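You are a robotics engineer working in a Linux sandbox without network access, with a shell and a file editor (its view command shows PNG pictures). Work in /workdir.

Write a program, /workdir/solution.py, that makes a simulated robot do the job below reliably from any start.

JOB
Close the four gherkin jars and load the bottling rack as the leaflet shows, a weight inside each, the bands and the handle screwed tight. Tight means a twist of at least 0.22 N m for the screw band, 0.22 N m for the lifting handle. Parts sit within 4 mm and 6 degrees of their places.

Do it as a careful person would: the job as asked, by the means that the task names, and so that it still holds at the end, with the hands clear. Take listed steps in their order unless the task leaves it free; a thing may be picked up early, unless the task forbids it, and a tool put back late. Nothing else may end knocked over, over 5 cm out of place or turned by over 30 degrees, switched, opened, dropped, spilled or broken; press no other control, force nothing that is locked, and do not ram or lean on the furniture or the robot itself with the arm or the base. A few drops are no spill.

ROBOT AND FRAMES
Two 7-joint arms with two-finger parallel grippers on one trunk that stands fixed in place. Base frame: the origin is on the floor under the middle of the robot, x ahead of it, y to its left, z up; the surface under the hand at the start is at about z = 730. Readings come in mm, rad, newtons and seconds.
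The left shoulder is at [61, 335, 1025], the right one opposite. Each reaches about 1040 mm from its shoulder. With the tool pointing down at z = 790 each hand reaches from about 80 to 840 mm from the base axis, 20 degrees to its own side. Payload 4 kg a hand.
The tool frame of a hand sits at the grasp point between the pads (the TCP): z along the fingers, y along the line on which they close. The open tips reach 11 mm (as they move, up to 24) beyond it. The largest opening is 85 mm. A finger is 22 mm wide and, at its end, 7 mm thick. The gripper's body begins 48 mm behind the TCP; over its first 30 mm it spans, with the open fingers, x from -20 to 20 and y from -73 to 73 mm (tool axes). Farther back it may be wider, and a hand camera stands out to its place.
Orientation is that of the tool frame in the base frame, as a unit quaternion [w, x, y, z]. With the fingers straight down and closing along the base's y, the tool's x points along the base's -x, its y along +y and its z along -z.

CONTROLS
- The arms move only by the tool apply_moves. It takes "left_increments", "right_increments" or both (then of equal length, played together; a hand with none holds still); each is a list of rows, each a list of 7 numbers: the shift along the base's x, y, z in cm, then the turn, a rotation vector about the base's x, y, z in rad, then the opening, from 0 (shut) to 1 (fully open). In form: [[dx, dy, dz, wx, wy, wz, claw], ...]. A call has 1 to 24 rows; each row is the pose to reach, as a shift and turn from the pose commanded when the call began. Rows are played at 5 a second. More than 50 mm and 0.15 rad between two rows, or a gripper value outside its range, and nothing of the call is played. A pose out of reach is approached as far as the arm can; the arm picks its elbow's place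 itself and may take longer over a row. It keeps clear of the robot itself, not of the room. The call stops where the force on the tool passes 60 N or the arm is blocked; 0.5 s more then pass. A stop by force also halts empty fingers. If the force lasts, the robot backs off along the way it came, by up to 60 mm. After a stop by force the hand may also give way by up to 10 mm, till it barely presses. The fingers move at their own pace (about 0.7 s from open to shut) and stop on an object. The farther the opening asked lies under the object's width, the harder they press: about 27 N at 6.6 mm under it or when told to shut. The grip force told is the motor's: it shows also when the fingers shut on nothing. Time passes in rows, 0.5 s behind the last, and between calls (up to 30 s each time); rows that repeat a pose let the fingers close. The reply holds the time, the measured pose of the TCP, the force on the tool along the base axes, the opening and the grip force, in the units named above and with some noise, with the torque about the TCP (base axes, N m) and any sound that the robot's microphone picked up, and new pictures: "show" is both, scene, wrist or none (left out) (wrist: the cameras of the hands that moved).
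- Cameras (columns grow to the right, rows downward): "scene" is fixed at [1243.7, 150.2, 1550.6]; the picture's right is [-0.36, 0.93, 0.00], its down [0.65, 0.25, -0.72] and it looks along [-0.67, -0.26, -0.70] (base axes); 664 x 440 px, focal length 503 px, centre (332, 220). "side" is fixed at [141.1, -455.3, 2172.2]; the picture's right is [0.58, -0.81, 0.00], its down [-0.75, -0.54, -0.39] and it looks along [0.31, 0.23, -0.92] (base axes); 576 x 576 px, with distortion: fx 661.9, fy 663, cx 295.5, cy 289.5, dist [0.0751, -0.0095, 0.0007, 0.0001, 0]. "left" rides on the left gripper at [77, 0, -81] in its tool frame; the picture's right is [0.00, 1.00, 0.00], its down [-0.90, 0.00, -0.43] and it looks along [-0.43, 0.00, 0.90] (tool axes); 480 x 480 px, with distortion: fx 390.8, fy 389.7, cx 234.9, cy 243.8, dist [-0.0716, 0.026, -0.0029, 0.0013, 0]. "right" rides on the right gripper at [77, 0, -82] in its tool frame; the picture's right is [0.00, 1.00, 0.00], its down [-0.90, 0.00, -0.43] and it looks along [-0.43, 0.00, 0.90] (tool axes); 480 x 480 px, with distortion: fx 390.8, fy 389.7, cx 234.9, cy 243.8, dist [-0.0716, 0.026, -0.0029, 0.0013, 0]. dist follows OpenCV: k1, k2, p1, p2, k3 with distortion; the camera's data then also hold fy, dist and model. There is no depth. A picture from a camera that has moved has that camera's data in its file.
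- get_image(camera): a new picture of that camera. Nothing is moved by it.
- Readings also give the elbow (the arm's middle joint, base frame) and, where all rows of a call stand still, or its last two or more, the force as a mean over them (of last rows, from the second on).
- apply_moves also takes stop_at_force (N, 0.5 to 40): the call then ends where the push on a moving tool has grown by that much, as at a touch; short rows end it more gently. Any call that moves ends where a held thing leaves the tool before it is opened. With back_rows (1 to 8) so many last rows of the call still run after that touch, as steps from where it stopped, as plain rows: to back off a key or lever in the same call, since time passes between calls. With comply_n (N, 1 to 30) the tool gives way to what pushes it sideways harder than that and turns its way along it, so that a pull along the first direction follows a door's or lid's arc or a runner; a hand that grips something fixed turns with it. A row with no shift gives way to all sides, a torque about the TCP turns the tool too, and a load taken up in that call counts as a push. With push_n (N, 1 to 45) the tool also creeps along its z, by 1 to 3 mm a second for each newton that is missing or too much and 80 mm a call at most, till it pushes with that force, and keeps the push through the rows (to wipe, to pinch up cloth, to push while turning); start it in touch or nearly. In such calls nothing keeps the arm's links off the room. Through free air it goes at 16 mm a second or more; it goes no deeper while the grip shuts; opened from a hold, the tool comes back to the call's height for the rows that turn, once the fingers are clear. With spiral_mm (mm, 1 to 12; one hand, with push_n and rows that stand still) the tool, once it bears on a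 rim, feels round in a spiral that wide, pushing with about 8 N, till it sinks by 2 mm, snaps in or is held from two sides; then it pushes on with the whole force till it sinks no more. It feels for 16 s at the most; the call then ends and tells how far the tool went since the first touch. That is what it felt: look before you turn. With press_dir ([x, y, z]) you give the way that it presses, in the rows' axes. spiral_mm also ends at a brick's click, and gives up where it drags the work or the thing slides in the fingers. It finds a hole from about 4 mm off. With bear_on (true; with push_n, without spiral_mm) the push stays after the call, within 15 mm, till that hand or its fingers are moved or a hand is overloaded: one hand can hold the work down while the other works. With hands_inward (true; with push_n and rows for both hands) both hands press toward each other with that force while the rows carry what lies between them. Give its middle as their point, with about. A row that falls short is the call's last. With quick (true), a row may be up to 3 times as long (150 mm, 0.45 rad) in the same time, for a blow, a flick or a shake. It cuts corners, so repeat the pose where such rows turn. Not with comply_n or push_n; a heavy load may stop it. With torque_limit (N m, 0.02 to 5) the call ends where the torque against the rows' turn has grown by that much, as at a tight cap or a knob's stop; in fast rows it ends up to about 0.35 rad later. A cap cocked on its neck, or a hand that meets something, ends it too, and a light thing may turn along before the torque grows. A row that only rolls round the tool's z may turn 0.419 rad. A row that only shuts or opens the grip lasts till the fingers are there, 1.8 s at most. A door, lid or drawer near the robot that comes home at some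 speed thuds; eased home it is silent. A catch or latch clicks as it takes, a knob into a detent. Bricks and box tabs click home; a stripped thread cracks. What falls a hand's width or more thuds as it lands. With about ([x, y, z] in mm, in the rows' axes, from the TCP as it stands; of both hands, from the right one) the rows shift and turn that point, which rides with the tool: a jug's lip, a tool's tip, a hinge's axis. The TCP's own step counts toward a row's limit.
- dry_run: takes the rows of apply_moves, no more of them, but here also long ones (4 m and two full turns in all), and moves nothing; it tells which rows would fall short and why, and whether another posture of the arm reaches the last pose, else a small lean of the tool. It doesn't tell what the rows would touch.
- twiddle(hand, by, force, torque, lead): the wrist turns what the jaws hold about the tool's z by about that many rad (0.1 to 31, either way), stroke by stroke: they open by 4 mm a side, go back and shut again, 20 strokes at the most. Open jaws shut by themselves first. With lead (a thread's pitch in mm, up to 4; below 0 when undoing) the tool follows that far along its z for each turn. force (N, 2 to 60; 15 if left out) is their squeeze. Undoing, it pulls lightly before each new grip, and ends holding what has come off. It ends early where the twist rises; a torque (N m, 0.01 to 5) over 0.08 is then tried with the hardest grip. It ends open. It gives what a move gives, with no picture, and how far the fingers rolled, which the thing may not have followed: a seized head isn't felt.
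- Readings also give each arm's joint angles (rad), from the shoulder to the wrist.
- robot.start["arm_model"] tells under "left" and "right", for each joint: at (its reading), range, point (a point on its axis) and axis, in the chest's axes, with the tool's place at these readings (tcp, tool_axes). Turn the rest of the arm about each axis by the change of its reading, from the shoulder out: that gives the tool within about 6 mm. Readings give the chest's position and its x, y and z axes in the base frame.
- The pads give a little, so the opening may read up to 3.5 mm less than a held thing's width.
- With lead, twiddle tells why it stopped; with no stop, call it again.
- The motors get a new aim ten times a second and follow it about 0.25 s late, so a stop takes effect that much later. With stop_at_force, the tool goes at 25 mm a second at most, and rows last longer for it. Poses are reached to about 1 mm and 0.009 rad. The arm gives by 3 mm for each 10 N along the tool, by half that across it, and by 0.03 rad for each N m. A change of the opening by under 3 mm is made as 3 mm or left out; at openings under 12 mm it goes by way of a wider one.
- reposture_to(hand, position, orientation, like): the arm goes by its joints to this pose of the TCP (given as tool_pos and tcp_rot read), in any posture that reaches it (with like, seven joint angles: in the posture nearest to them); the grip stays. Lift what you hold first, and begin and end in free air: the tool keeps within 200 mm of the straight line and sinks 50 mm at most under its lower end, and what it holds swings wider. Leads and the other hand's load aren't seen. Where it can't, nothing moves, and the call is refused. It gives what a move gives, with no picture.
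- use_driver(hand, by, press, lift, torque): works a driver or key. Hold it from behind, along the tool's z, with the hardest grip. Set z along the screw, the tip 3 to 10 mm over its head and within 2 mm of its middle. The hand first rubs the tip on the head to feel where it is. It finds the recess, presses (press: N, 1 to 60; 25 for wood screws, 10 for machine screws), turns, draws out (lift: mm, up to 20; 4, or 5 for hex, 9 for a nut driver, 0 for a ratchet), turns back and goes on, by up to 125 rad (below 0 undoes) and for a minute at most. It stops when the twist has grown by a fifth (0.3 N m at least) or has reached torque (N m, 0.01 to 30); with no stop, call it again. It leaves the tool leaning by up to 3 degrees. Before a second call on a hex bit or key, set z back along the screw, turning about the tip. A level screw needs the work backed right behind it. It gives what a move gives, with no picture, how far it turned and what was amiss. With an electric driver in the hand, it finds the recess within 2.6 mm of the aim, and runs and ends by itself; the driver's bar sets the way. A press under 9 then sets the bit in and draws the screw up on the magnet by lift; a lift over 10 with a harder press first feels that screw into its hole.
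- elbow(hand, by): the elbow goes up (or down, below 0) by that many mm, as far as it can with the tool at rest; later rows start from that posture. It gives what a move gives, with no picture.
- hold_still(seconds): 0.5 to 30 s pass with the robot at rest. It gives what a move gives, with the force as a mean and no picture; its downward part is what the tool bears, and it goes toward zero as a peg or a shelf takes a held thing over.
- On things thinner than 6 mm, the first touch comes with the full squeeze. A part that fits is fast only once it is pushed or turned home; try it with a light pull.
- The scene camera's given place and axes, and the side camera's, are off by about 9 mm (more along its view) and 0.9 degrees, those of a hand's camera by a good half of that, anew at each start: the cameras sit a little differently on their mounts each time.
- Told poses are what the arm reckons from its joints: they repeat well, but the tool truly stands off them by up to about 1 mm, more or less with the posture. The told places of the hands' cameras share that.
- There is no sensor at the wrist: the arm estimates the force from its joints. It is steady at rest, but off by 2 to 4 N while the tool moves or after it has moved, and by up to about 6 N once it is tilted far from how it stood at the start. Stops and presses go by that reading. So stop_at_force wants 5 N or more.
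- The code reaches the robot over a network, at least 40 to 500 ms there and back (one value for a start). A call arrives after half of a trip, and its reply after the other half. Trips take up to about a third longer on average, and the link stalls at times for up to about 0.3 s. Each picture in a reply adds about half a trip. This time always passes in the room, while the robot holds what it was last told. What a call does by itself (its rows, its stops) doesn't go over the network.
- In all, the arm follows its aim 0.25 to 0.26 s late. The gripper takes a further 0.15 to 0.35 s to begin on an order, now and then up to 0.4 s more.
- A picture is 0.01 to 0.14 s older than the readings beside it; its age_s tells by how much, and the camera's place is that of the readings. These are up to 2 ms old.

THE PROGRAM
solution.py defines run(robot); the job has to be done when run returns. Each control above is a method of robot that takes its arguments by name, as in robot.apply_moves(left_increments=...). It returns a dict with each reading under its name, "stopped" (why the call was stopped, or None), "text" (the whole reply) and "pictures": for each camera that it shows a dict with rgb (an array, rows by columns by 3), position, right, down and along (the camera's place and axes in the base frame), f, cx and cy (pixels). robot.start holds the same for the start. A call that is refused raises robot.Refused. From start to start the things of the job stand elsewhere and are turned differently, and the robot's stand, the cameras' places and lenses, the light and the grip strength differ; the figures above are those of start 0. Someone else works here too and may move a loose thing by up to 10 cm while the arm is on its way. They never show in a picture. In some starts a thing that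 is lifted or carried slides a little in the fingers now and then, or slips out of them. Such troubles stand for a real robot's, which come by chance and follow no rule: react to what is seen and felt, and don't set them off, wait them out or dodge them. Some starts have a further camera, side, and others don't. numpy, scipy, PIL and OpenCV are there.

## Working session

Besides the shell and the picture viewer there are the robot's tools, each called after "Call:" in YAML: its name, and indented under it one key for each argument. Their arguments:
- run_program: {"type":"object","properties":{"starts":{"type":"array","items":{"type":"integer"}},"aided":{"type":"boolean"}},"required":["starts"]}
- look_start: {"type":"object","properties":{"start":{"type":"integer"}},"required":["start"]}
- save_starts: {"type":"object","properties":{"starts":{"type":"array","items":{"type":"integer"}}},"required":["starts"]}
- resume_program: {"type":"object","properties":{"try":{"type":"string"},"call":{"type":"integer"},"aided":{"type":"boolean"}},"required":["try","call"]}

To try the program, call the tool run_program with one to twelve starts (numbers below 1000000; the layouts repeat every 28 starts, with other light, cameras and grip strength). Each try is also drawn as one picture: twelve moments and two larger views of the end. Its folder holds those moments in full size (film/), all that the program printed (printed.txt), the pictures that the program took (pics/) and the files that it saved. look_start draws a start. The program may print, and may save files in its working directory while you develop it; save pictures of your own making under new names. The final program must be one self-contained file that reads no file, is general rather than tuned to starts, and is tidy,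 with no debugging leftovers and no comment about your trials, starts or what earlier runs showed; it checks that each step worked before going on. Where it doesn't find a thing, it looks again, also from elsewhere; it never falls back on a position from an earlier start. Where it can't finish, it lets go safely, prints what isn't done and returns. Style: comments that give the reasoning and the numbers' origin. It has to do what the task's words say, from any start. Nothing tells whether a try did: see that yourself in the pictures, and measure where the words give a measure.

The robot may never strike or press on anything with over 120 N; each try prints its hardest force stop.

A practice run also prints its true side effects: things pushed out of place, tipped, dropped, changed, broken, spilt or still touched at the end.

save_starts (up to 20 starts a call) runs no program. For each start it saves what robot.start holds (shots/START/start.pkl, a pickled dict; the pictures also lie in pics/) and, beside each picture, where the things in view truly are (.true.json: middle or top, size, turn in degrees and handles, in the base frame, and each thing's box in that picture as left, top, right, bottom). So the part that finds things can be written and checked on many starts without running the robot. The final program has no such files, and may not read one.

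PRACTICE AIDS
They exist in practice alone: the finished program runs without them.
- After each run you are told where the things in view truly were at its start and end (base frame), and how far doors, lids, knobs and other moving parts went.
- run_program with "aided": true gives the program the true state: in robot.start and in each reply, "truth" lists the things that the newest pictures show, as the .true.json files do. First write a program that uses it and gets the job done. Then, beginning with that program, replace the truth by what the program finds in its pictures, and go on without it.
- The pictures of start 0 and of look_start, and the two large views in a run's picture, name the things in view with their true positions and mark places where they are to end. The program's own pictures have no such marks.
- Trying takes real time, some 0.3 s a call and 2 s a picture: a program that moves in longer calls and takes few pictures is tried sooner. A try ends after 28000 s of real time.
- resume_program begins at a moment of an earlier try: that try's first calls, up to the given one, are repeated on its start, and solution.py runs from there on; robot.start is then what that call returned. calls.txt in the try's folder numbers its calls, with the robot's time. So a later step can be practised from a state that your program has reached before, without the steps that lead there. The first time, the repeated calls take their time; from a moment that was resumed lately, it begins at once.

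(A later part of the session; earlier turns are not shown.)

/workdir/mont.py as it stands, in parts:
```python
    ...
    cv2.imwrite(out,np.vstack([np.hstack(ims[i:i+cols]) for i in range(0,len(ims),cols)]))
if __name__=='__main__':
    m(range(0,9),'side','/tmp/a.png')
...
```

```bash
cd /workdir; cat > explib.py <<'E'
import numpy as np, pickle
from scipy.spatial.transform import Rotation as Rot
DOWN=Rot.from_quat([0,1,0,0])
def q2r(q): return Rot.from_quat([q[1],q[2],q[3],q[0]])
def rz(a): return Rot.from_rotvec([0,0,a])
def ry(a): return Rot.from_rotvec([0,a,0])
class A:
    def __init__(s,robot,h):
        s.r=robot; s.h=h; s.last=robot.start
        s.p=np.array(robot.start[h+'_tool_pos']); s.R=q2r(robot.start[h+'_tcp_rot']); s.g=min(1,robot.start[h+'_grip_width']/85)
    def go(s,p=None,R=None,g=None,show=None,step=45,hold=1,**kw):
        p=s.p if p is None else np.array(p,float); R=s.R if R is None else R; g=s.g if g is None else g
        while True:
            d=p-s.p; w=(R*s.R.inv()).as_rotvec()
            n=max(1,int(np.ceil(max(np.linalg.norm(d)/step,np.linalg.norm(w)/0.14))))
            m=min(n,24-hold)
            rows=[list(d*(i/n)/10)+list(w*i/n)+[g] for i in range(1,m+1)]
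            rows+= [rows[-1]]*hold
            if show and m==n: kw['show']=show
            o=s.r.apply_moves(**{s.h+'_increments':rows},**kw)
            s.p=s.p+d*m/n; s.R=Rot.from_rotvec(w*m/n)*s.R; s.g=g; s.last=o
            if o['stopped']:
                s.p=np.array(o[s.h+'_tool_pos']); s.R=q2r(o[s.h+'_tcp_rot'])
            if m==n or o['stopped']: break
        s.say(o)
        return o
    def say(s,o,tag=''):
        h=s.h
        print(tag,h,'t',o['time_s'],'cmd',np.round(s.p,1),'pos',o[h+'_tool_pos'],'F',o[h+'_wrist_force'],'T',o[h+'_torque'],'w',o[h+'_grip_width'],'gf',o[h+'_grip_force'],'q',o[h+'_joint angles'],o['stopped'])
        return o
    def cam_at(s,target,dist,R,**kw):
        # put the hand camera so that target lies on its axis
        along=R.apply([-0.43,0,0.903]); c=np.array(target)-dist*along
        return s.go(c-R.apply([77,0,-81.5]),R,show='wrist',**kw)
E
cat explib.py > solution.py; cat >> solution.py <<'E'
def run(robot):
    L=A(robot,'left'); R=A(robot,'right')
    print(robot.start.get('truth'))
    for y in (-300,-400,-490):
        for z,x in ((880,890),(790,830)):
            o=R.cam_at([x,y,z],270,ry(-0.45)*DOWN)
    print(o['text'])
    print({k:v for k,v in o.items() if k not in('text','pictures')})
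    R.go([450,-300,1000],DOWN)
    R.cam_at([593,-478,740],150,DOWN)
    R.cam_at([593,-478,740],170,ry(0.43)*DOWN)
    R.cam_at([432,-439,740],220,DOWN)
    R.cam_at([432,-439,740],220,ry(0.43)*DOWN)
    R.go([450,-300,1000],DOWN)
    R.cam_at([519,-120,760],290,DOWN)
    R.cam_at([519,-120,760],290,ry(0.43)*DOWN)
    R.cam_at([519,-120,850],150,DOWN)
    R.go([450,-400,1000],DOWN)
    L.cam_at([574,92,740],150,DOWN)
    L.cam_at([574,92,740],170,ry(0.43)*DOWN)
    L.cam_at([438,68,740],140,DOWN)
    L.cam_at([395,230,740],140,DOWN)
    L.go([500,300,1000],DOWN)
    L.cam_at([624,374,800],170,DOWN)
    L.cam_at([624,374,800],190,ry(0.43)*DOWN)
    L.cam_at([624,374,800],190,ry(-0.5)*DOWN)
E
```

```text
(no output)
```

Call:
run_program:
  starts: [0]
  aided: true

```text
start 0: the program ran to its end; ended at 48 s after 24 calls; force stops 0; side effects: none; picture: runs/004_start0/film.png
truly, at the start (base frame, mm): bottling rack middle [519.0, -120.0, 799.0], turned 88.0 degrees; square gherkin jar middle [624.0, 374.0, 775.0], turned 163.0 degrees; pickle weight middle [395.0, 230.0, 740.0], turned -73.0 degrees; glass lid middle [352.0, 307.0, 736.0], turned 178.0 degrees; square gherkin jar middle [724.0, -77.0, 775.0], turned -79.0 degrees; pickle weight middle [362.0, 110.0, 740.0], turned -123.0 degrees; glass lid middle [524.0, 294.0, 736.0], turned -13.0 degrees; square gherkin jar middle [742.0, 59.0, 775.0], turned -74.0 degrees; pickle weight middle [382.0, -16.0, 740.0], turned -157.0 degrees; glass lid middle [438.0, 68.0, 736.0], turned 91.0 degrees; square gherkin jar middle [817.0, 188.0, 775.0], turned 109.0 degrees; pickle weight middle [693.0, 287.0, 740.0], turned -150.0 degrees; glass lid middle [614.0, 252.0, 736.0],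 turned -89.0 degrees; hold-down ring middle [432.0, -439.0, 739.0], turned 166.0 degrees; screw band middle [372.0, -103.0, 741.0], turned -4.0 degrees; screw band middle [692.0, -289.0, 741.0], turned 37.0 degrees
truly, at the end (base frame, mm): bottling rack middle [519.0, -120.0, 799.0], turned 88.0 degrees; square gherkin jar middle [624.0, 374.0, 775.0], turned 163.0 degrees; pickle weight middle [395.0, 230.0, 740.0], turned -73.0 degrees; glass lid middle [352.0, 307.0, 736.0], turned 178.0 degrees; square gherkin jar middle [724.0, -77.0, 775.0], turned -79.0 degrees; pickle weight middle [362.0, 110.0, 740.0], turned -123.0 degrees; glass lid middle [524.0, 294.0, 736.0], turned -13.0 degrees; square gherkin jar middle [742.0, 59.0, 775.0], turned -74.0 degrees; pickle weight middle [382.0, -16.0, 740.0], turned -157.0 degrees; glass lid middle [438.0, 68.0, 736.0], turned 91.0 degrees; square gherkin jar middle [817.0, 188.0, 775.0], turned 109.0 degrees; pickle weight middle [693.0, 287.0, 740.0], turned -150.0 degrees; glass lid middle [614.0, 252.0, 736.0], turned -89.0 degrees; hold-down ring middle [432.0, -439.0, 739.0], turned 166.0 degrees; screw band middle [372.0, -103.0, 741.0], turned -4.0 degrees; screw band middle [692.0, -289.0, 741.0], turned 37.0 degrees

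 right t 22.5 cmd [ 464.8 -439.   853.8] pos [464.9, -439.2, 853.6] F [-0.2, 0.0, 2.5] T [-0.16, -0.3, -0.09] w 85.1 gf 0.1 q [-0.78, 1.262, -1.421, 1.417, 0.997, 1.831, 2.522] None
 right t 24.5 cmd [ 450. -300. 1000.] pos [449.9, -300.0, 1000.3] F [-0.6, 0.3, 1.3] T [-0.07, -0.21, -0.12] w 85.1 gf 0.1 q [-0.775, 0.885, -1.714, 1.7, 0.871, 1.602, 2.152] None
 right t 26.2 cmd [ 471.3 -120.   940.4] pos [471.3, -119.7, 940.4] F [-0.5, -0.6, 2.1] T [-0.09, -0.22, -0.29] w 85.1 gf 0.0 q [-0.237, 0.955, -1.468, 1.583, 0.949, 1.484, 1.857] None
 right t 27.9 cmd [ 550.8 -120.   943.8] pos [550.0, -120.8, 943.6] F [-0.6, -0.9, 2.6] T [-0.11, -0.11, -0.09] w 85.1 gf 0.2 q [0.028, 1.19, -1.285, 0.73, 0.803, 1.99, 2.337] None
 right t 29.7 cmd [ 531.5 -120.   904. ] pos [531.6, -120.3, 904.5] F [0.3, 0.7, 0.5] T [-0.1, 0.01, -0.2] w 85.1 gf 0.0 q [-0.185, 1.002, -1.306, 1.443, 0.965, 1.419, 2.007] None
 right t 31.9 cmd [ 450. -400. 1000.] pos [449.7, -400.4, 999.7] F [-0.2, 1.2, 1.0] T [-0.1, -0.02, -0.12] w 85.1 gf 0.0 q [-1.03, 0.852, -1.663, 1.686, 0.843, 1.564, 2.454] None
 left t 34.0 cmd [586.5  92.  794. ] pos [586.7, 91.8, 793.9] F [-2.0, 0.4, -0.1] T [-0.12, -0.18, -0.01] w 85.1 gf 0.0 q [0.211, 0.934, -0.414, 1.312, 0.4, 0.977, 2.442] None
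 left t 35.8 cmd [607.6  92.  803.8] pos [607.8, 92.2, 804.3] F [0.6, 0.8, 1.8] T [-0.06, 0.06, 0.08] w 85.1 gf 0.0 q [0.271, 1.339, -0.401, 0.394, 0.215, 1.833, 2.705] None
 left t 38.0 cmd [454.8  68.  784.9] pos [454.5, 68.1, 785.6] F [-0.1, 0.6, 0.1] T [-0.2, 0.05, 0.02] w 85.1 gf 0.1 q [0.309, 0.773, -0.428, 1.737, 0.449, 0.728, 2.169] None
 left t 39.6 cmd [411.8 230.  784.9] pos [411.4, 230.5, 785.1] F [-0.1, -1.2, -1.1] T [0.19, -0.13, -0.04] w 85.1 gf 0.1 q [-0.051, 0.632, -0.445, 2.103, 0.534, 0.518, 2.347] None
 left t 41.6 cmd [ 500.  300. 1000.] pos [500.1, 300.2, 1000.6] F [-1.6, -1.1, -0.7] T [0.09, -0.22, -0.05] w 85.1 gf 0.0 q [-0.374, 0.433, -0.649, 1.552, 0.269, 1.25, 2.824] None
 left t 43.4 cmd [627.9 374.  872. ] pos [628.2, 374.1, 871.6] F [0.5, 0.6, -0.8] T [-0.23, 0.16, 0.0] w 85.1 gf 0.0 q [-0.351, 0.838, -0.538, 1.276, 0.431, 1.143, 2.922] None
 left t 45.3 cmd [657.3 374.  883.8] pos [654.2, 374.4, 882.1] F [0.3, 1.6, 0.9] T [-0.17, 0.0, 0.13] w 85.1 gf 0.2 q [-0.155, 1.318, -0.972, 0.281, 0.904, 2.047, 3.054] None
 left t 48.1 cmd [576.7 374.  876.8] pos [573.7, 373.9, 876.2] F [-1.0, -1.2, 0.7] T [0.1, 0.02, -0.04] w 85.1 gf 0.1 q [-0.852, 0.752, -1.094, 2.082, 1.599, 0.597, 1.836] None
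```

```bash
cd /workdir; ls runs/004_start0 runs/004_start0/pics | head -90; grep -v "^\[{" runs/004_start0/printed.txt | head -40 | cut -c1-900; head runs/004_start0/calls.txt | cut -c1-300; cat > grid.py <<'E'
import sys,cv2,numpy as np
def grid(files,out,cols=3,scale=1.0):
    ims=[]
    for f in files:
        im=cv2.imread(f) if isinstance(f,str) else f
        im=cv2.resize(im,None,fx=scale,fy=scale,interpolation=cv2.INTER_CUBIC if scale>1 else cv2.INTER_AREA)
        if isinstance(f,str): cv2.putText(im,f.split('/')[-1][:-4],(5,18),0,0.5,(0,0,255),1)
        ims.append(im)
    H=max(i.shape[0] for i in ims); W=max(i.shape[1] for i in ims)
    ims=[cv2.copyMakeBorder(i,0,H-i.shape[0],0,W-i.shape[1],0) for i in ims]
    while len(ims)%cols: ims.append(ims[0]*0)
    cv2.imwrite(out,np.vstack([np.hstack(ims[i:i+cols]) for i in range(0,len(ims),cols)]))
if __name__=='__main__':
    grid(sys.argv[4:],sys.argv[1],int(sys.argv[2]),float(sys.argv[3]))
E
```

```text
runs/004_start0:
calls.txt
film
film.png
pics
printed.txt
solution.py

runs/004_start0/pics:
000_left.json
000_left.png
000_right.json
000_right.png
000_scene.json
000_scene.png
000_side.json
000_side.png
001_right.json
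001_right.png
002_right.json
002_right.png
003_right.json
003_right.png
005_right.json
005_right.png
006_right.json
006_right.png
007_right.json
007_right.png
010_right.json
010_right.png
011_right.json
011_right.png
012_right.json
012_right.png
014_right.json
014_right.png
016_right.json
016_right.png
018_right.json
018_right.png
019_right.json
019_right.png
022_left.json
022_left.png
023_left.json
023_left.png
024_left.json
024_left.png
026_left.json
026_left.png
028_left.json
028_left.png
030_left.json
030_left.png
031_left.json
031_left.png
 right t 2.4 cmd [ 784.2 -300.  1009.1] pos [784.4, -300.6, 1008.9] F [-0.5, 1.1, -0.6] T [-0.19, -0.12, -0.21] w 85.1 gf 0.0 q [-0.347, 0.956, -1.131, 0.972, 1.054, 1.218, 2.611] None
 right t 3.9 cmd [ 724.2 -300.   919.1] pos [723.9, -300.0, 918.6] F [0.1, 1.6, 0.8] T [-0.02, 0.05, -0.1] w 85.1 gf 0.1 q [-0.475, 0.934, -1.086, 1.41, 1.162, 0.958, 2.334] None
 right t 5.5 cmd [ 784.2 -400.  1009.1] pos [783.9, -399.6, 1009.0] F [-0.7, 0.8, 0.9] T [-0.07, 0.06, -0.18] w 85.1 gf 0.1 q [-0.518, 0.986, -1.192, 0.955, 1.042, 1.218, 2.777] None
 right t 6.9 cmd [ 724.2 -400.   919.1] pos [723.7, -400.7, 919.5] F [0.7, -0.1, 0.8] T [0.09, 0.11, -0.22] w 85.1 gf 0.1 q [-0.675, 0.97, -1.148, 1.393, 1.143, 0.953, 2.532] None
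 right t 8.5 cmd [ 784.2 -490.  1009.1] pos [783.8, -490.0, 1008.8] F [-0.1, 0.4, 0.4] T [0.0, 0.1, -0.19] w 85.1 gf 0.1 q [-0.625, 1.025, -1.21, 0.857, 1.007, 1.243, 2.969] None
 right t 9.9 cmd [ 724.2 -490.   919.1] pos [724.0, -490.2, 918.9] F [1.0, 0.5, 1.1] T [-0.08, 0.17, -0.19] w 85.1 gf 0.0 q [-0.812, 1.023, -1.183, 1.312, 1.101, 0.972, 2.747] None
time_s: 9.9
left_tool_pos: [448.9, 98.8, 1048.8]
left_tcp_rot: [0.0, 0.0, 1.0, 0.0]
left_wrist_force: [-1.4, -0.4, 0.2]
left_torque: [0.03, -0.22, -0.03]
left_grip_width: 85.1
left_grip_force: 0.1
left_joint angles: [0.187, 0.4, -0.525, 1.405, 0.201, 1.391, 2.428]
left_elbow: [218.9, 306.0, 1413.9]
right_tool_pos: [724.0, -490.2, 918.9]
right_tcp_rot: [0.222, -0.001, 0.975, 0.0]
right_wrist_force: [1.0, 0.5, 1.1]
right_torque: [-0.08, 0.17, -0.19]
right_grip_width: 85.1
right_grip_force: 0.0
right_joint angles: [-0.812, 1.023, -1.183, 1.312, 1.101, 0.972, 2.747]
right_elbow: [298.0, -595.0, 1249.0]
right joints allow a turn about the tool's z of: [6.283, -0.349]
chest position: [0.0, 0.1, 1024.6]
chest axes: [[1.0, -0.0001, 0.0], [0.0001, 1.0, 0.0], [0.0, 0.0, 1.0]]
{'stopped': None, 'time_s': 9.9, 'left_tool_pos': [448.9, 98.8, 1048.8], 'left_tcp_rot': [0.0, 0.0, 1.0, 0.0], 'left_wrist_force': [-1.4, -0.4, 0.2], 'left_torque': [0.03, -0.22, -0.03], 'left_grip_width': 85.1, 'left_grip_force': 0.1, 'left_joint angles': [0.187, 0.4, -0.525, 1.405, 0.201, 1.391, 2.428], 'left_elbow': [218.9, 306.0, 1413.9], 'right_tool_pos': [724.0, -490.2, 918.9], 'right_tcp_rot': [0.222, -0.001, 0.975, 0.0], 'right_wrist_force': [1.0, 0.5, 1.1], 'right_torque': [-0.08, 0.17, -0.19], 'right_grip_width': 85.1, 'right_grip_force': 0.0, 'right_joint angles': [-0.812, 1.023, -1.183, 1.312, 1.101, 0.972, 2.747], 'right_elbow': [298.0, -595.0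, 1249.0], "right joints allow a turn about the tool's z of": [6.283, -0.349], 'chest position': [0.0, 0.1, 1024.6], 'chest axes': [[1.0, -0.0001, 0.0], [0.0001, 1.0, 0.0], [0.0, 0.0, 1.0]], 'truth': [{'name': 'bottling rack', 'centre':
 right t 12.3 cmd [ 450. -300. 1000.] pos [449.8, -300.4, 1000.3] F [0.0, 0.0, 1.5] T [-0.03, -0.01, -0.18] w 85.1 gf 0.1 q [-0.789, 0.625, -1.407, 1.703, 0.634, 1.367, 2.412] None
 right t 14.5 cmd [ 605.5 -478.   794. ] pos [605.1, -478.0, 793.7] F [-1.0, 0.4, 1.0] T [-0.16, -0.19, -0.21] w 85.1 gf 0.0 q [-0.75, 1.141, -1.068, 1.358, 1.011, 1.223, 2.745] None
 right t 17.0 cmd [ 626.6 -478.   803.8] pos [626.4, -478.5, 804.1] F [0.7, 1.4, 1.7] T [-0.27, 0.03, -0.03] w 85.1 gf 0.1 q [-0.398, 1.494, -1.531, 0.469, 1.464, 2.047, 3.054] None
 right t 20.2 cmd [ 414.4 -439.   857.2] pos [415.0, -438.5, 857.0] F [0.1, 1.0, 0.7] T [-0.38, -0.02, -0.24] w 85.1 gf 0.1 q [-1.114, 1.192, -1.66, 2.004, 1.19, 1.491, 2.253] None
 right t 22.5 cmd [ 464.8 -439.   853.8] pos [464.9, -439.2, 853.6] F [-0.2, 0.0, 2.5] T [-0.16, -0.3, -0.09] w 85.1 gf 0.1 q [-0.78, 1.262, -1.421, 1.417, 0.997, 1.831, 2.522] None
 right t 24.5 cmd [ 450. -300. 1000.] pos [449.9, -300.0, 1000.3] F [-0.6, 0.3, 1.3] T [-0.07, -0.21, -0.12] w 85.1 gf 0.1 q [-0.775, 0.885, -1.714, 1.7, 0.871, 1.602, 2.152] None
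 right t 26.2 cmd [ 471.3 -120.   940.4] pos [471.3, -119.7, 940.4] F [-0.5, -0.6, 2.1] T [-0.09, -0.22, -0.29] w 85.1 gf 0.0 q [-0.237, 0.955, -1.468, 1.583, 0.949, 1.484, 1.857] None
 right t 27.9 cmd [ 550.8 -120.   943.8] pos [550.0, -120.8, 943.6] F [-0.6, -0.9, 2.6] T [-0.11, -0.11, -0.09] w 85.1 gf 0.2 q [0.028, 1.19, -1.285, 0.73, 0.803, 1.99, 2.337] None
 right t 29.7 cmd [ 531.5 -120.   904. ] pos [531.6, -120.3, 904.5] F [0.3, 0.7, 0.5] T [-0.1, 0.01, -0.2] w 85.1 gf 0.0 q [-0.185, 1.002, -1.306, 1.443, 0.965, 1.419, 2.007] None
 right t 31.9 cmd [ 450. -400. 1000.] pos [449.7, -400.4, 999.7] F [-0.2, 1.2, 1.0] T [-0.1, -0.02, -0.12] w 85.1 gf 0.0 q [-1.03, 0.852, -1.663, 1.686, 0.843, 1.564, 2.454] None
 left t 34.0 cmd [586.5  92.  794. ] pos [586.7, 91.8, 793.9] F [-2.0, 0.4, -0.1] T [-0.12, -0.18, -0.01] w 85.1 gf 0.0 q [0.211, 0.934, -0.414, 1.312, 0.4, 0.977, 2.442] None
 left t 35.8 cmd [607.6  92.  803.8] pos [607.8, 92.2, 804.3] F [0.6, 0.8, 1.8] T [-0.06, 0.06, 0.08] w 85.1 gf 0.0 q [0.271, 1.339, -0.401, 0.394, 0.215, 1.833, 2.705] None
 left t 38.0 cmd [454.8  68.  784.9] pos [454.5, 68.1, 785.6] F [-0.1, 0.6, 0.1] T [-0.2, 0.05, 0.02] w 85.1 gf 0.1 q [0.309, 0.773, -0.428, 1.737, 0.449, 0.728, 2.169] None
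1 2.4 s apply_moves
2 3.9 s apply_moves
3 5.5 s apply_moves
4 6.9 s apply_moves
5 8.5 s apply_moves
6 9.9 s apply_moves
7 12.3 s apply_moves
8 14.5 s apply_moves
9 17.0 s apply_moves
10 20.2 s apply_moves
```

```bash
cd /workdir; P=runs/004_start0/pics; python3 -c "
import cv2,grid
ims=[cv2.imread('$P/%03d_right.png'%i)[::-1,::-1].copy() for i in (1,3,6,2,5,7)]
grid.grid(ims,'/tmp/a.png',3,1.35)
"; python3 grid.py /tmp/b.png 4 1 $P/01*_right.png $P/02*_left.png $P/03*_left.png
```

```text
(no output)
```

View /tmp/a.png

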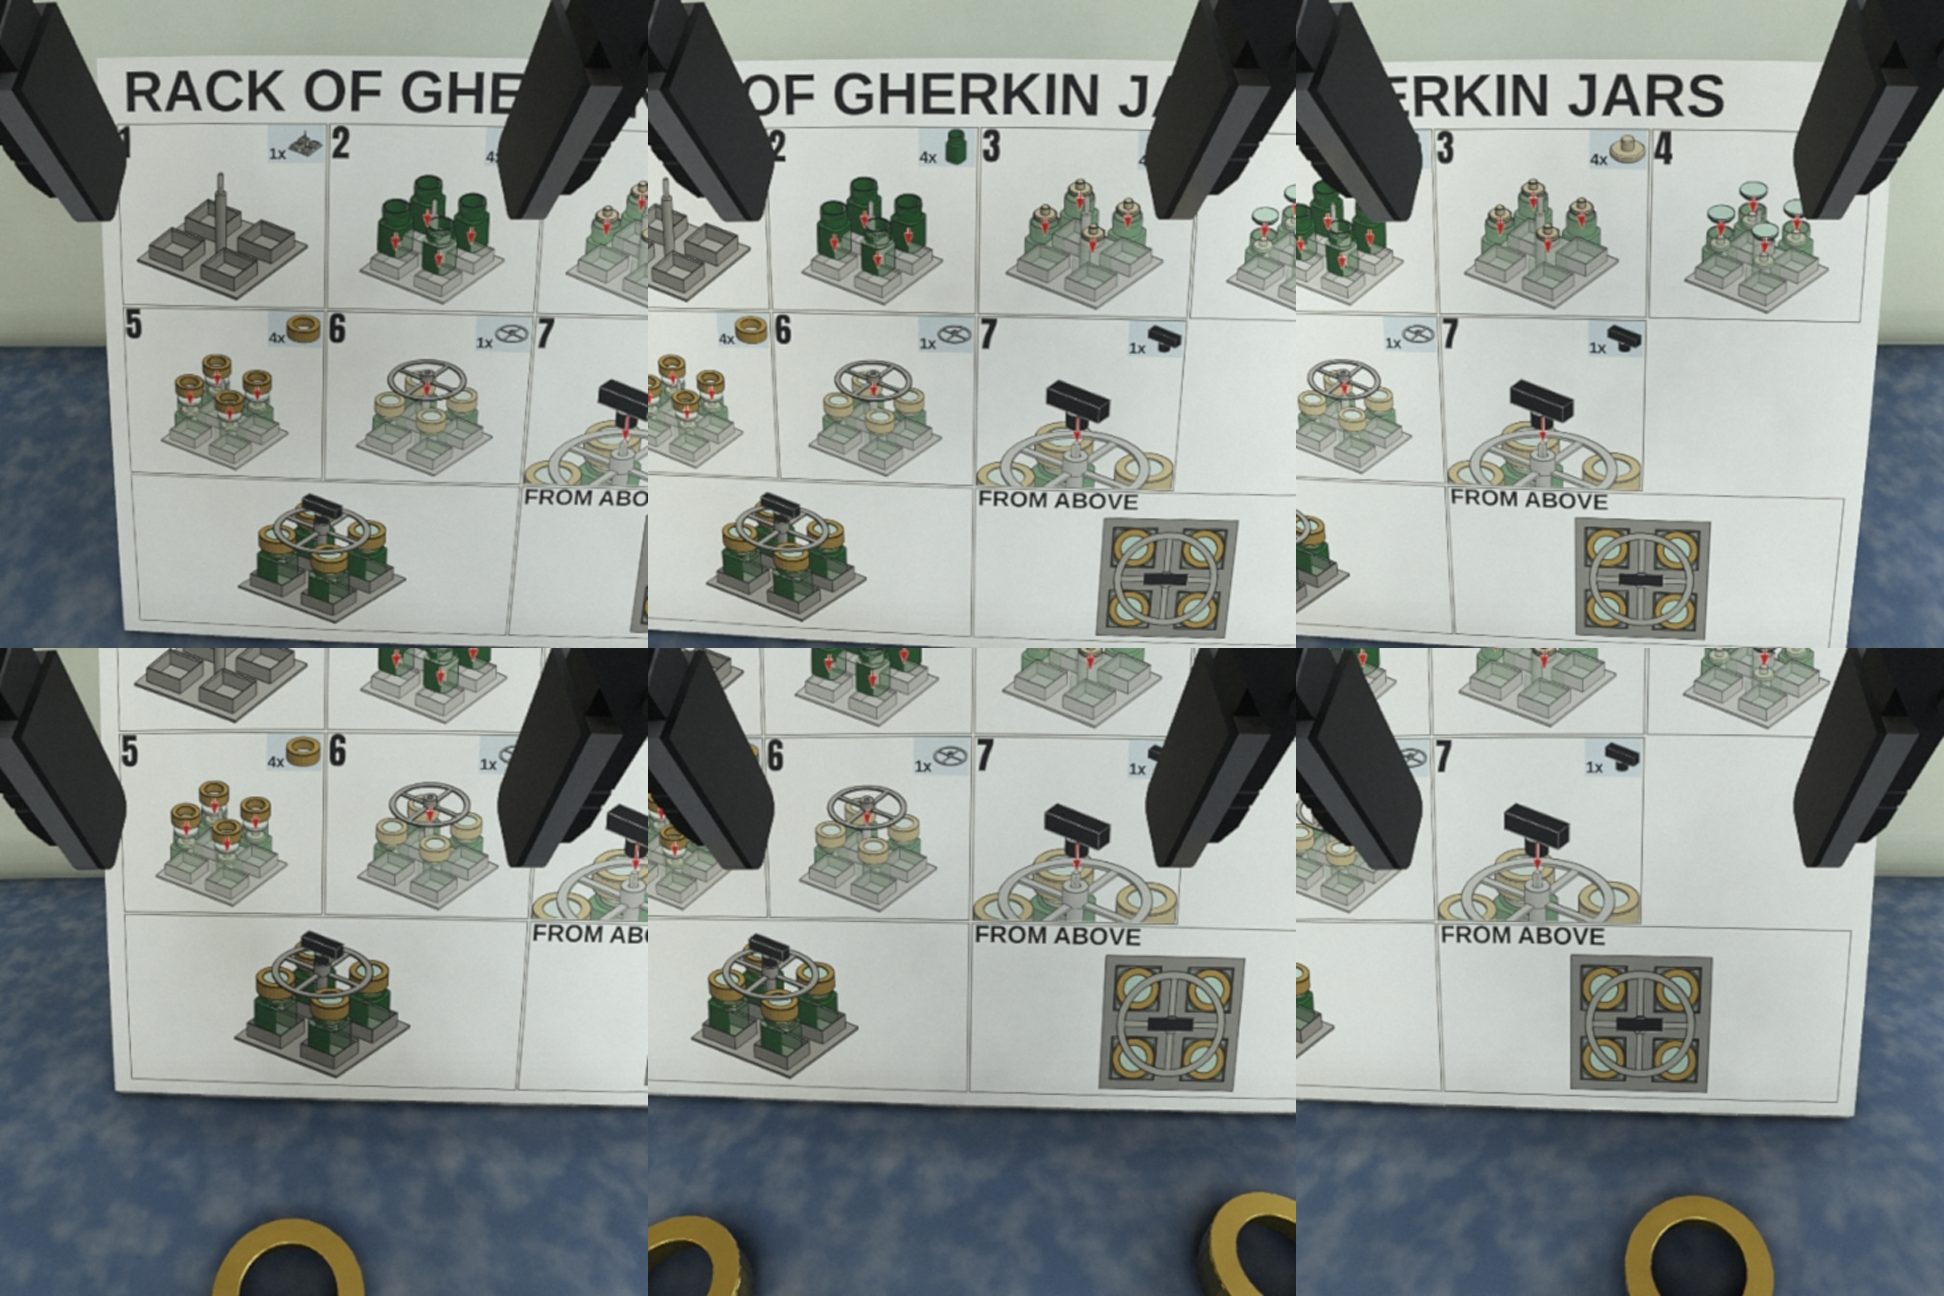

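View /tmp/b.png

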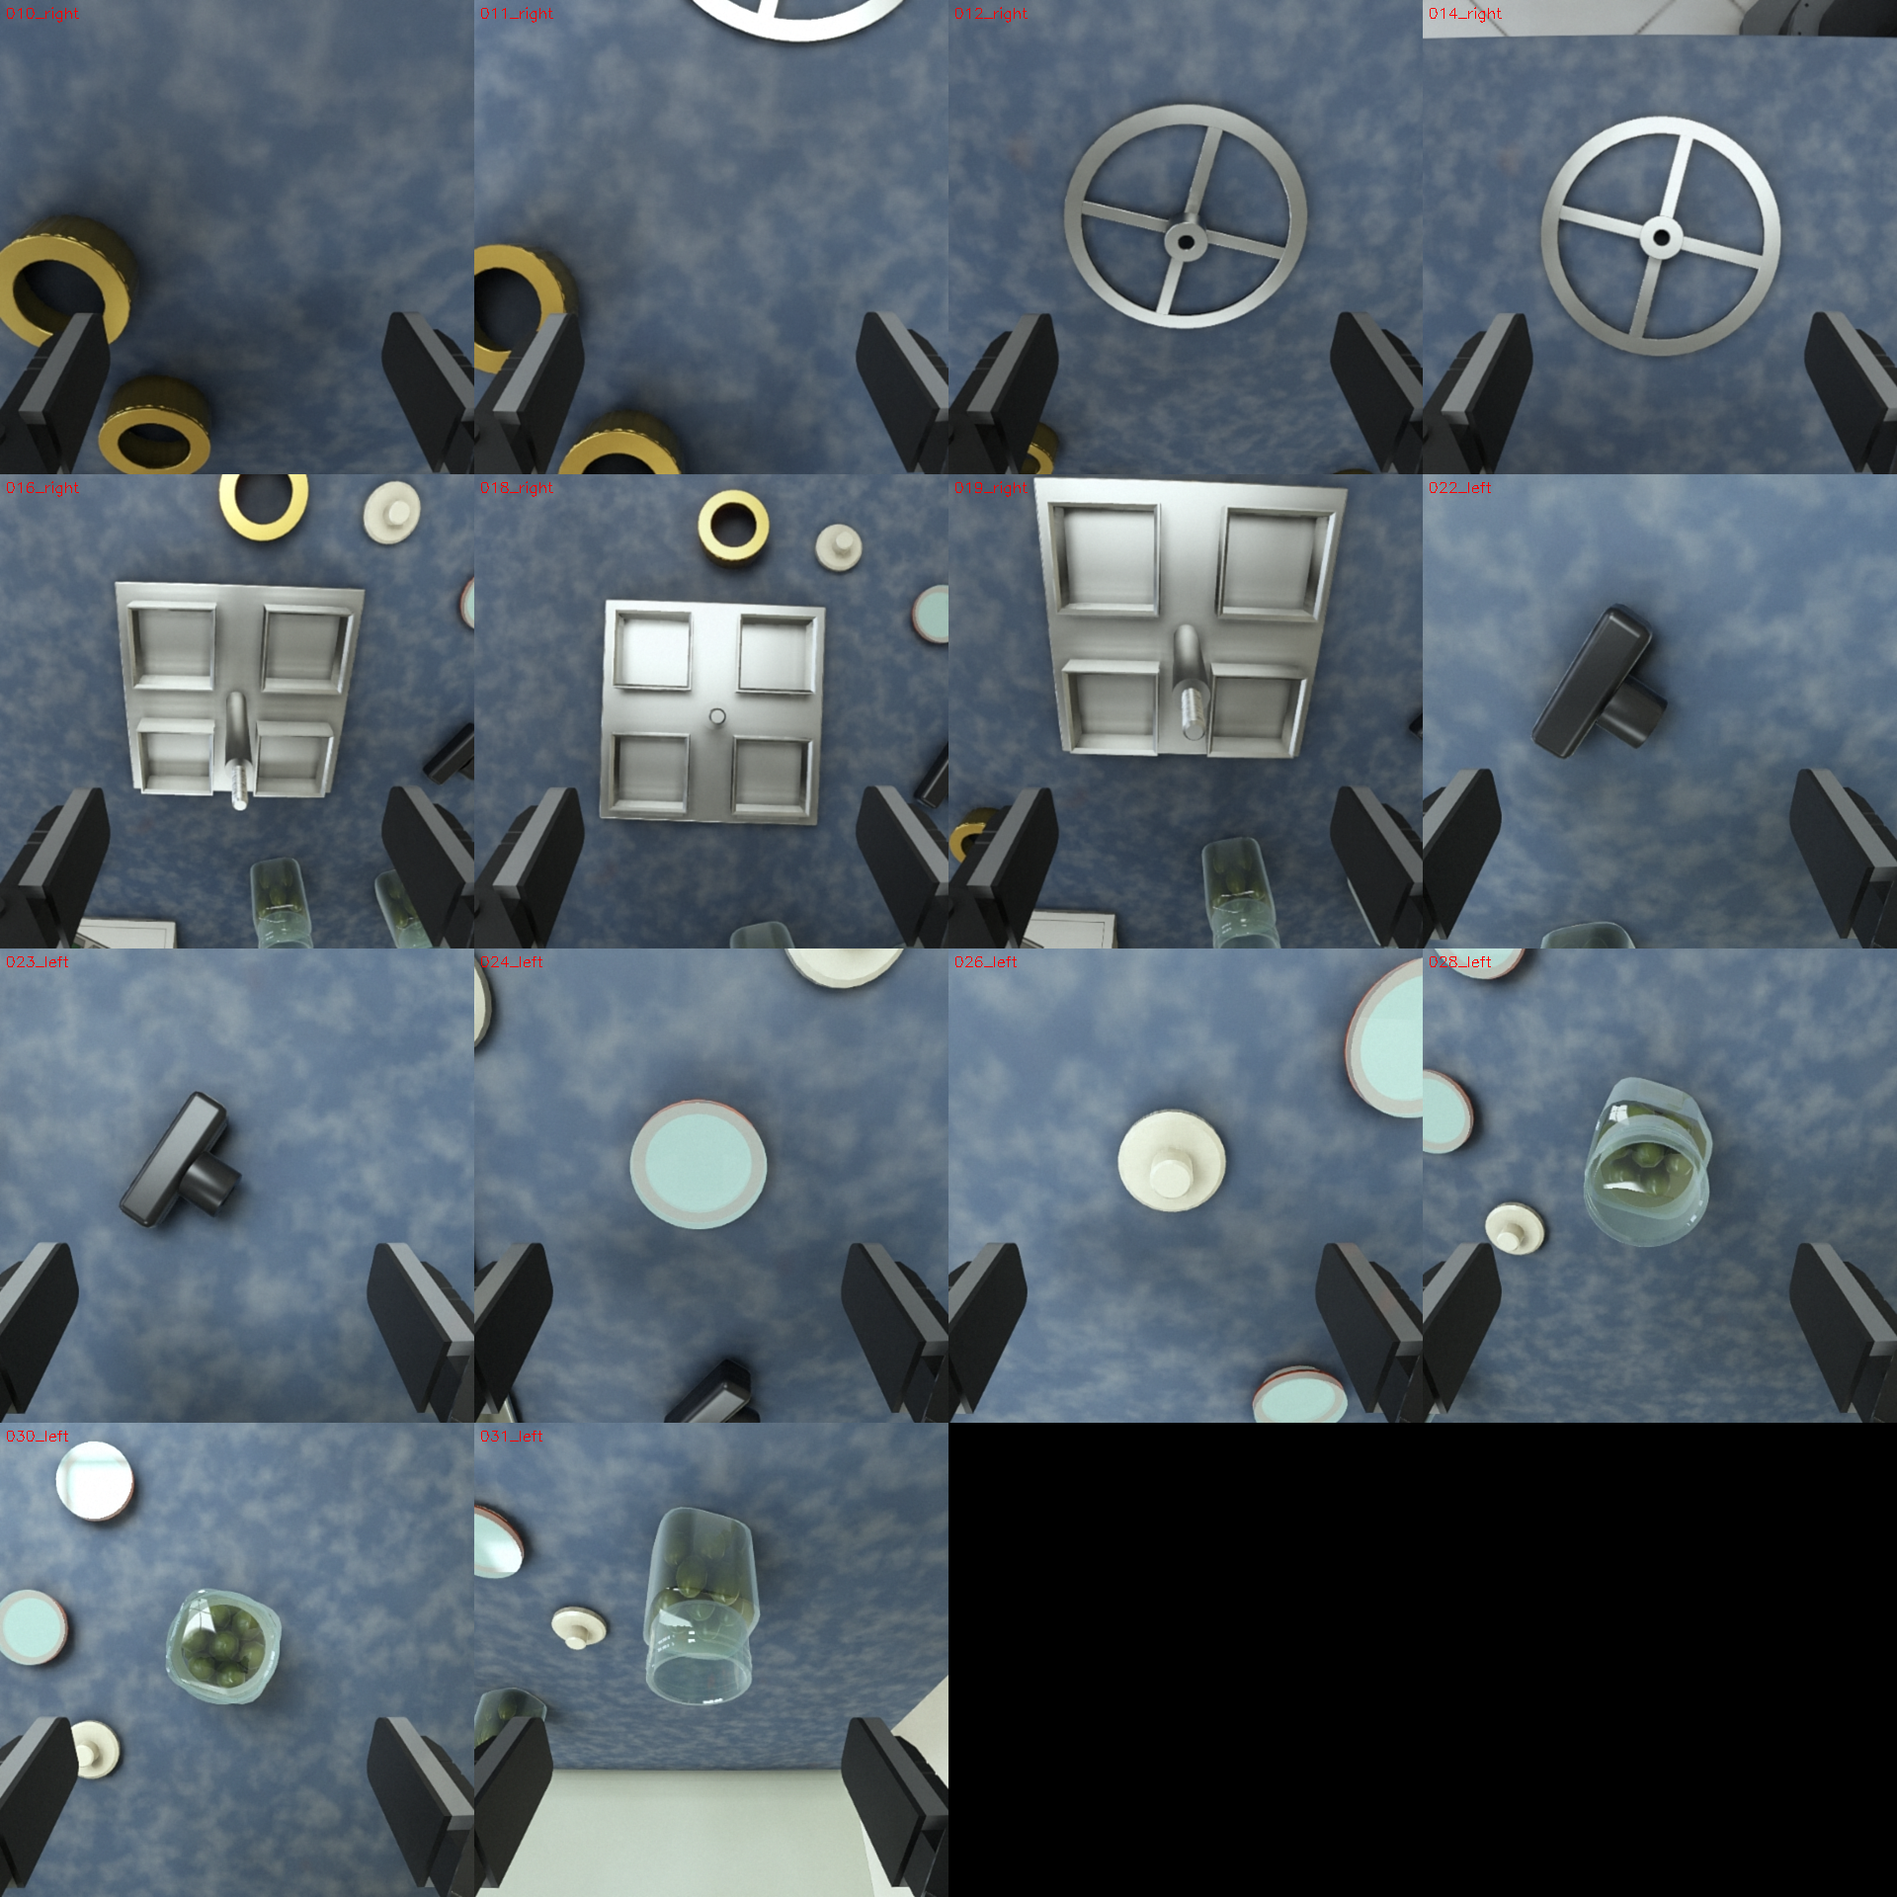

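```bash
cd /workdir; cat explib.py > solution.py; cat >> solution.py <<'E'
def rx(a): return Rot.from_rotvec([a,0,0])
def run(robot):
    L=A(robot,'left'); R=A(robot,'right')
    def spin(a,to,frm,p,**k):
        n=int(np.ceil(abs(to-frm)/1.6))
        for i in range(1,n): a.go(p,rz(frm+(to-frm)*i/n)*DOWN)
        return a.go(p,rz(to)*DOWN,**k)
    for a,s,p in ((R,-1,[520,-330,900]),(L,1,[480,200,900])):
        a.go(p,DOWN,show='wrist')
        for k in (1,2,3): spin(a,s*k*1.5,s*(k-1)*1.5,p,show='wrist')
        q=[p[0],p[1],1030]
        spin(a,s*3.0,s*4.5,q,show='wrist')
        spin(a,s*1.5,s*3,q,show='wrist')
        spin(a,0,s*1.5,q,show='wrist')
        a.go([p[0]+50,p[1],930],ry(0.35)*DOWN,show='wrist')
        a.go([p[0]-50,p[1],930],ry(-0.3)*DOWN,show='wrist')
        a.go([450,s*300,1020],DOWN,show='wrist')
    o=robot.dry_run(left_increments=[[35,0,-22,0,0,0,1],[45,0,-22,0,0,0,1]])
    print(o)
    # gripper portraits
    L.go([520,80,1000],DOWN)
    Rs=rz(np.pi/2)*ry(-np.pi/2+0.44)*DOWN
    Rs=rx(np.pi/2-0.44)*rz(-np.pi/2)*rz(np.pi)*DOWN
    Rs=rx(np.pi/2+0.2)*rz(-np.pi/2)*DOWN
    R.go([520,-250,1000],rz(-np.pi/2)*DOWN)
    R.cam_at([520,80,1070],330,Rs)
    for g in (1,0.72,0.55,0.2,0):
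        L.go(None,rz(np.pi/2)*DOWN,g,hold=4); robot.get_image(camera='right'); robot.get_image(camera='left')
    L.go(None,rz(np.pi)*DOWN,0,hold=4); robot.get_image(camera='right')
    L.go(None,rz(np.pi/2)*DOWN,1); L.go([450,350,1020],DOWN)
    R.go([520,-300,1000],rz(-np.pi/2)*DOWN)
    R.go([450,-300,1000],DOWN)
    # side views
    R.cam_at([519,-120,800],230,rx(0.5)*rz(-np.pi/2)*ry(-0.0)*DOWN)
    R.go([450,-300,1000],DOWN)
    R.cam_at([692,-289,745],130,ry(-0.5)*DOWN)
    R.cam_at([692,-289,745],130,DOWN)
    R.go([450,-300,1000],DOWN)
    L.cam_at([624,374,790],160,ry(-0.75)*DOWN)
    L.go([450,350,1020],DOWN)
    L.cam_at([524,294,738],150,ry(-0.6)*DOWN)
    L.go([450,350,1020],DOWN)
    L.cam_at([693,287,738],170,ry(-0.6)*DOWN)
    L.go([450,250,1020],DOWN)
    L.cam_at([574,92,738],150,ry(-0.6)*DOWN)
    L.go([450,200,1020],rz(1.0)*DOWN)
    L.cam_at([574,92,738],150,rz(1.0)*ry(-0.2)*DOWN)
    L.go([450,350,1020],DOWN)
E
```

```text
(no output)
```

Call:
run_program:
  starts: [0]

```text
start 0: the program ran to its end; ended at 128 s after 60 calls; force stops 0; side effects: none; picture: runs/005_start0/film.png
truly, at the start (base frame, mm): bottling rack middle [519.0, -120.0, 799.0], turned 88.0 degrees; square gherkin jar middle [624.0, 374.0, 775.0], turned 163.0 degrees; pickle weight middle [395.0, 230.0, 740.0], turned -73.0 degrees; glass lid middle [352.0, 307.0, 736.0], turned 178.0 degrees; square gherkin jar middle [724.0, -77.0, 775.0], turned -79.0 degrees; pickle weight middle [362.0, 110.0, 740.0], turned -123.0 degrees; glass lid middle [524.0, 294.0, 736.0], turned -13.0 degrees; square gherkin jar middle [742.0, 59.0, 775.0], turned -74.0 degrees; pickle weight middle [382.0, -16.0, 740.0], turned -157.0 degrees; glass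 lid middle [438.0, 68.0, 736.0], turned 91.0 degrees; square gherkin jar middle [817.0, 188.0, 775.0], turned 109.0 degrees; pickle weight middle [693.0, 287.0, 740.0], turned -150.0 degrees; glass lid middle [614.0, 252.0, 736.0], turned -89.0 degrees; hold-down ring middle [432.0, -439.0, 739.0], turned 166.0 degrees; screw band middle [372.0, -103.0, 741.0], turned -4.0 degrees; screw band middle [692.0, -289.0, 741.0], turned 37.0 degrees
truly, at the end (base frame, mm): bottling rack middle [519.0, -120.0, 799.0], turned 88.0 degrees; square gherkin jar middle [624.0, 374.0, 775.0], turned 163.0 degrees; pickle weight middle [395.0, 230.0, 740.0], turned -73.0 degrees; glass lid middle [352.0, 307.0, 736.0], turned 178.0 degrees; square gherkin jar middle [724.0, -77.0, 775.0], turned -79.0 degrees; pickle weight middle [362.0, 110.0, 740.0], turned -123.0 degrees; glass lid middle [524.0, 294.0, 736.0], turned -13.0 degrees; square gherkin jar middle [742.0, 59.0, 775.0], turned -74.0 degrees; pickle weight middle [382.0, -16.0, 740.0], turned -157.0 degrees; glass lid middle [438.0, 68.0, 736.0], turned 91.0 degrees; square gherkin jar middle [817.0, 188.0, 775.0], turned 109.0 degrees; pickle weight middle [693.0, 287.0, 740.0], turned -150.0 degrees; glass lid middle [614.0, 252.0, 736.0], turned -89.0 degrees; hold-down ring middle [432.0, -439.0, 739.0], turned 166.0 degrees; screw band middle [372.0, -103.0, 741.0], turned -4.0 degrees; screw band middle [692.0, -289.0, 741.0], turned 37.0 degrees
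6 cmd [ 450. -300. 1000.] pos [449.7, -300.1, 1000.0] F [1.1, 0.5, 0.7] T [-0.06, 0.04, -0.19] w 85.1 gf 0.1 q [-0.785, 0.609, -1.384, 1.705, 0.616, 1.354, 2.435] None
 right t 96.0 cmd [ 693.3 -289.   786.6] pos [693.1, -289.1, 786.7] F [0.7, 0.9, 0.6] T [-0.08, 0.18, -0.35] w 85.1 gf 0.0 q [-0.391, 0.998, -0.808, 1.689, 1.555, 0.621, 1.843] None
 right t 97.9 cmd [ 713.1 -289.   780.9] pos [713.0, -288.6, 780.4] F [0.5, 0.5, 1.4] T [-0.12, 0.16, -0.13] w 85.1 gf 0.0 q [-0.267, 1.295, -1.075, 0.904, 1.037, 1.381, 2.63] None
 right t 100.3 cmd [ 450. -300. 1000.] pos [449.9, -299.9, 1000.1] F [0.0, 0.8, 0.2] T [-0.16, -0.12, -0.16] w 85.1 gf 0.1 q [-0.796, 0.67, -1.466, 1.703, 0.679, 1.401, 2.367] None
 left t 103.2 cmd [587.1 374.  841.7] pos [587.8, 374.4, 841.7] F [-2.4, -2.1, -1.7] T [0.15, -0.41, 0.15] w 84.8 gf 0.1 q [0.148, 0.621, 0.391, 2.286, 0.538, -0.567, 2.648] None
 left t 106.6 cmd [ 450.  350. 1020.] pos [449.4, 350.2, 1021.1] F [0.8, 0.1, -1.0] T [-0.02, 0.08, -0.07] w 85.1 gf 0.0 q [-0.829, 0.417, -1.101, 1.663, 0.384, 1.3, 2.798] None
 left t 109.9 cmd [503.9 294.  789.6] pos [504.1, 293.6, 789.7] F [-0.5, -1.2, 0.3] T [0.08, -0.12, 0.06] w 85.1 gf 0.0 q [-0.485, 0.895, -0.887, 2.414, 2.304, 0.887, 0.897] None
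 left t 113.2 cmd [ 450.  350. 1020.] pos [449.7, 349.7, 1020.3] F [-0.8, 0.2, -0.8] T [0.03, -0.07, 0.03] w 85.1 gf 0.2 q [-0.927, 0.569, -1.382, 1.663, 0.565, 1.386, 2.609] None
 left t 115.9 cmd [655.6 287.  799.6] pos [655.6, 287.0, 799.0] F [-2.2, -0.2, -0.7] T [-0.04, -0.38, -0.05] w 84.8 gf 0.0 q [-0.379, 0.897, -0.733, 1.92, 1.944, 0.56, 1.37] None
 left t 118.4 cmd [ 450.  250. 1020.] pos [449.9, 250.0, 1020.2] F [0.0, -0.6, 0.3] T [0.16, -0.02, -0.06] w 85.1 gf 0.1 q [-0.654, 0.635, -1.438, 1.637, 0.637, 1.438, 2.292] None
 left t 120.8 cmd [553.9  92.  789.6] pos [553.7, 91.3, 789.5] F [-1.5, -0.6, -0.5] T [-0.02, -0.24, 0.04] w 85.1 gf 0.1 q [0.143, 0.906, -0.75, 2.004, 1.857, 0.878, 0.948] None
 left t 123.6 cmd [ 450.  200. 1020.] pos [449.6, 200.3, 1020.0] F [-0.2, -0.6, 0.3] T [0.02, -0.03, 0.14] w 85.1 gf 0.0 q [-0.456, 0.536, -1.218, 1.599, 0.511, 1.368, 1.321] None
 left t 125.8 cmd [574.8  93.3 793.4] pos [574.8, 93.3, 793.2] F [0.2, 0.4, -0.8] T [-0.12, -0.06, 0.0] w 85.1 gf 0.1 q [0.148, 1.021, -0.778, 1.379, 0.951, 1.157, 0.991] None
 left t 128.3 cmd [ 450.  350. 1020.] pos [449.9, 349.9, 1020.0] F [-1.6, -0.2, 0.2] T [0.08, -0.22, -0.01] w 84.8 gf 0.0 q [-0.932, 0.684, -1.532, 1.66, 0.691, 1.48, 2.475] None
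```

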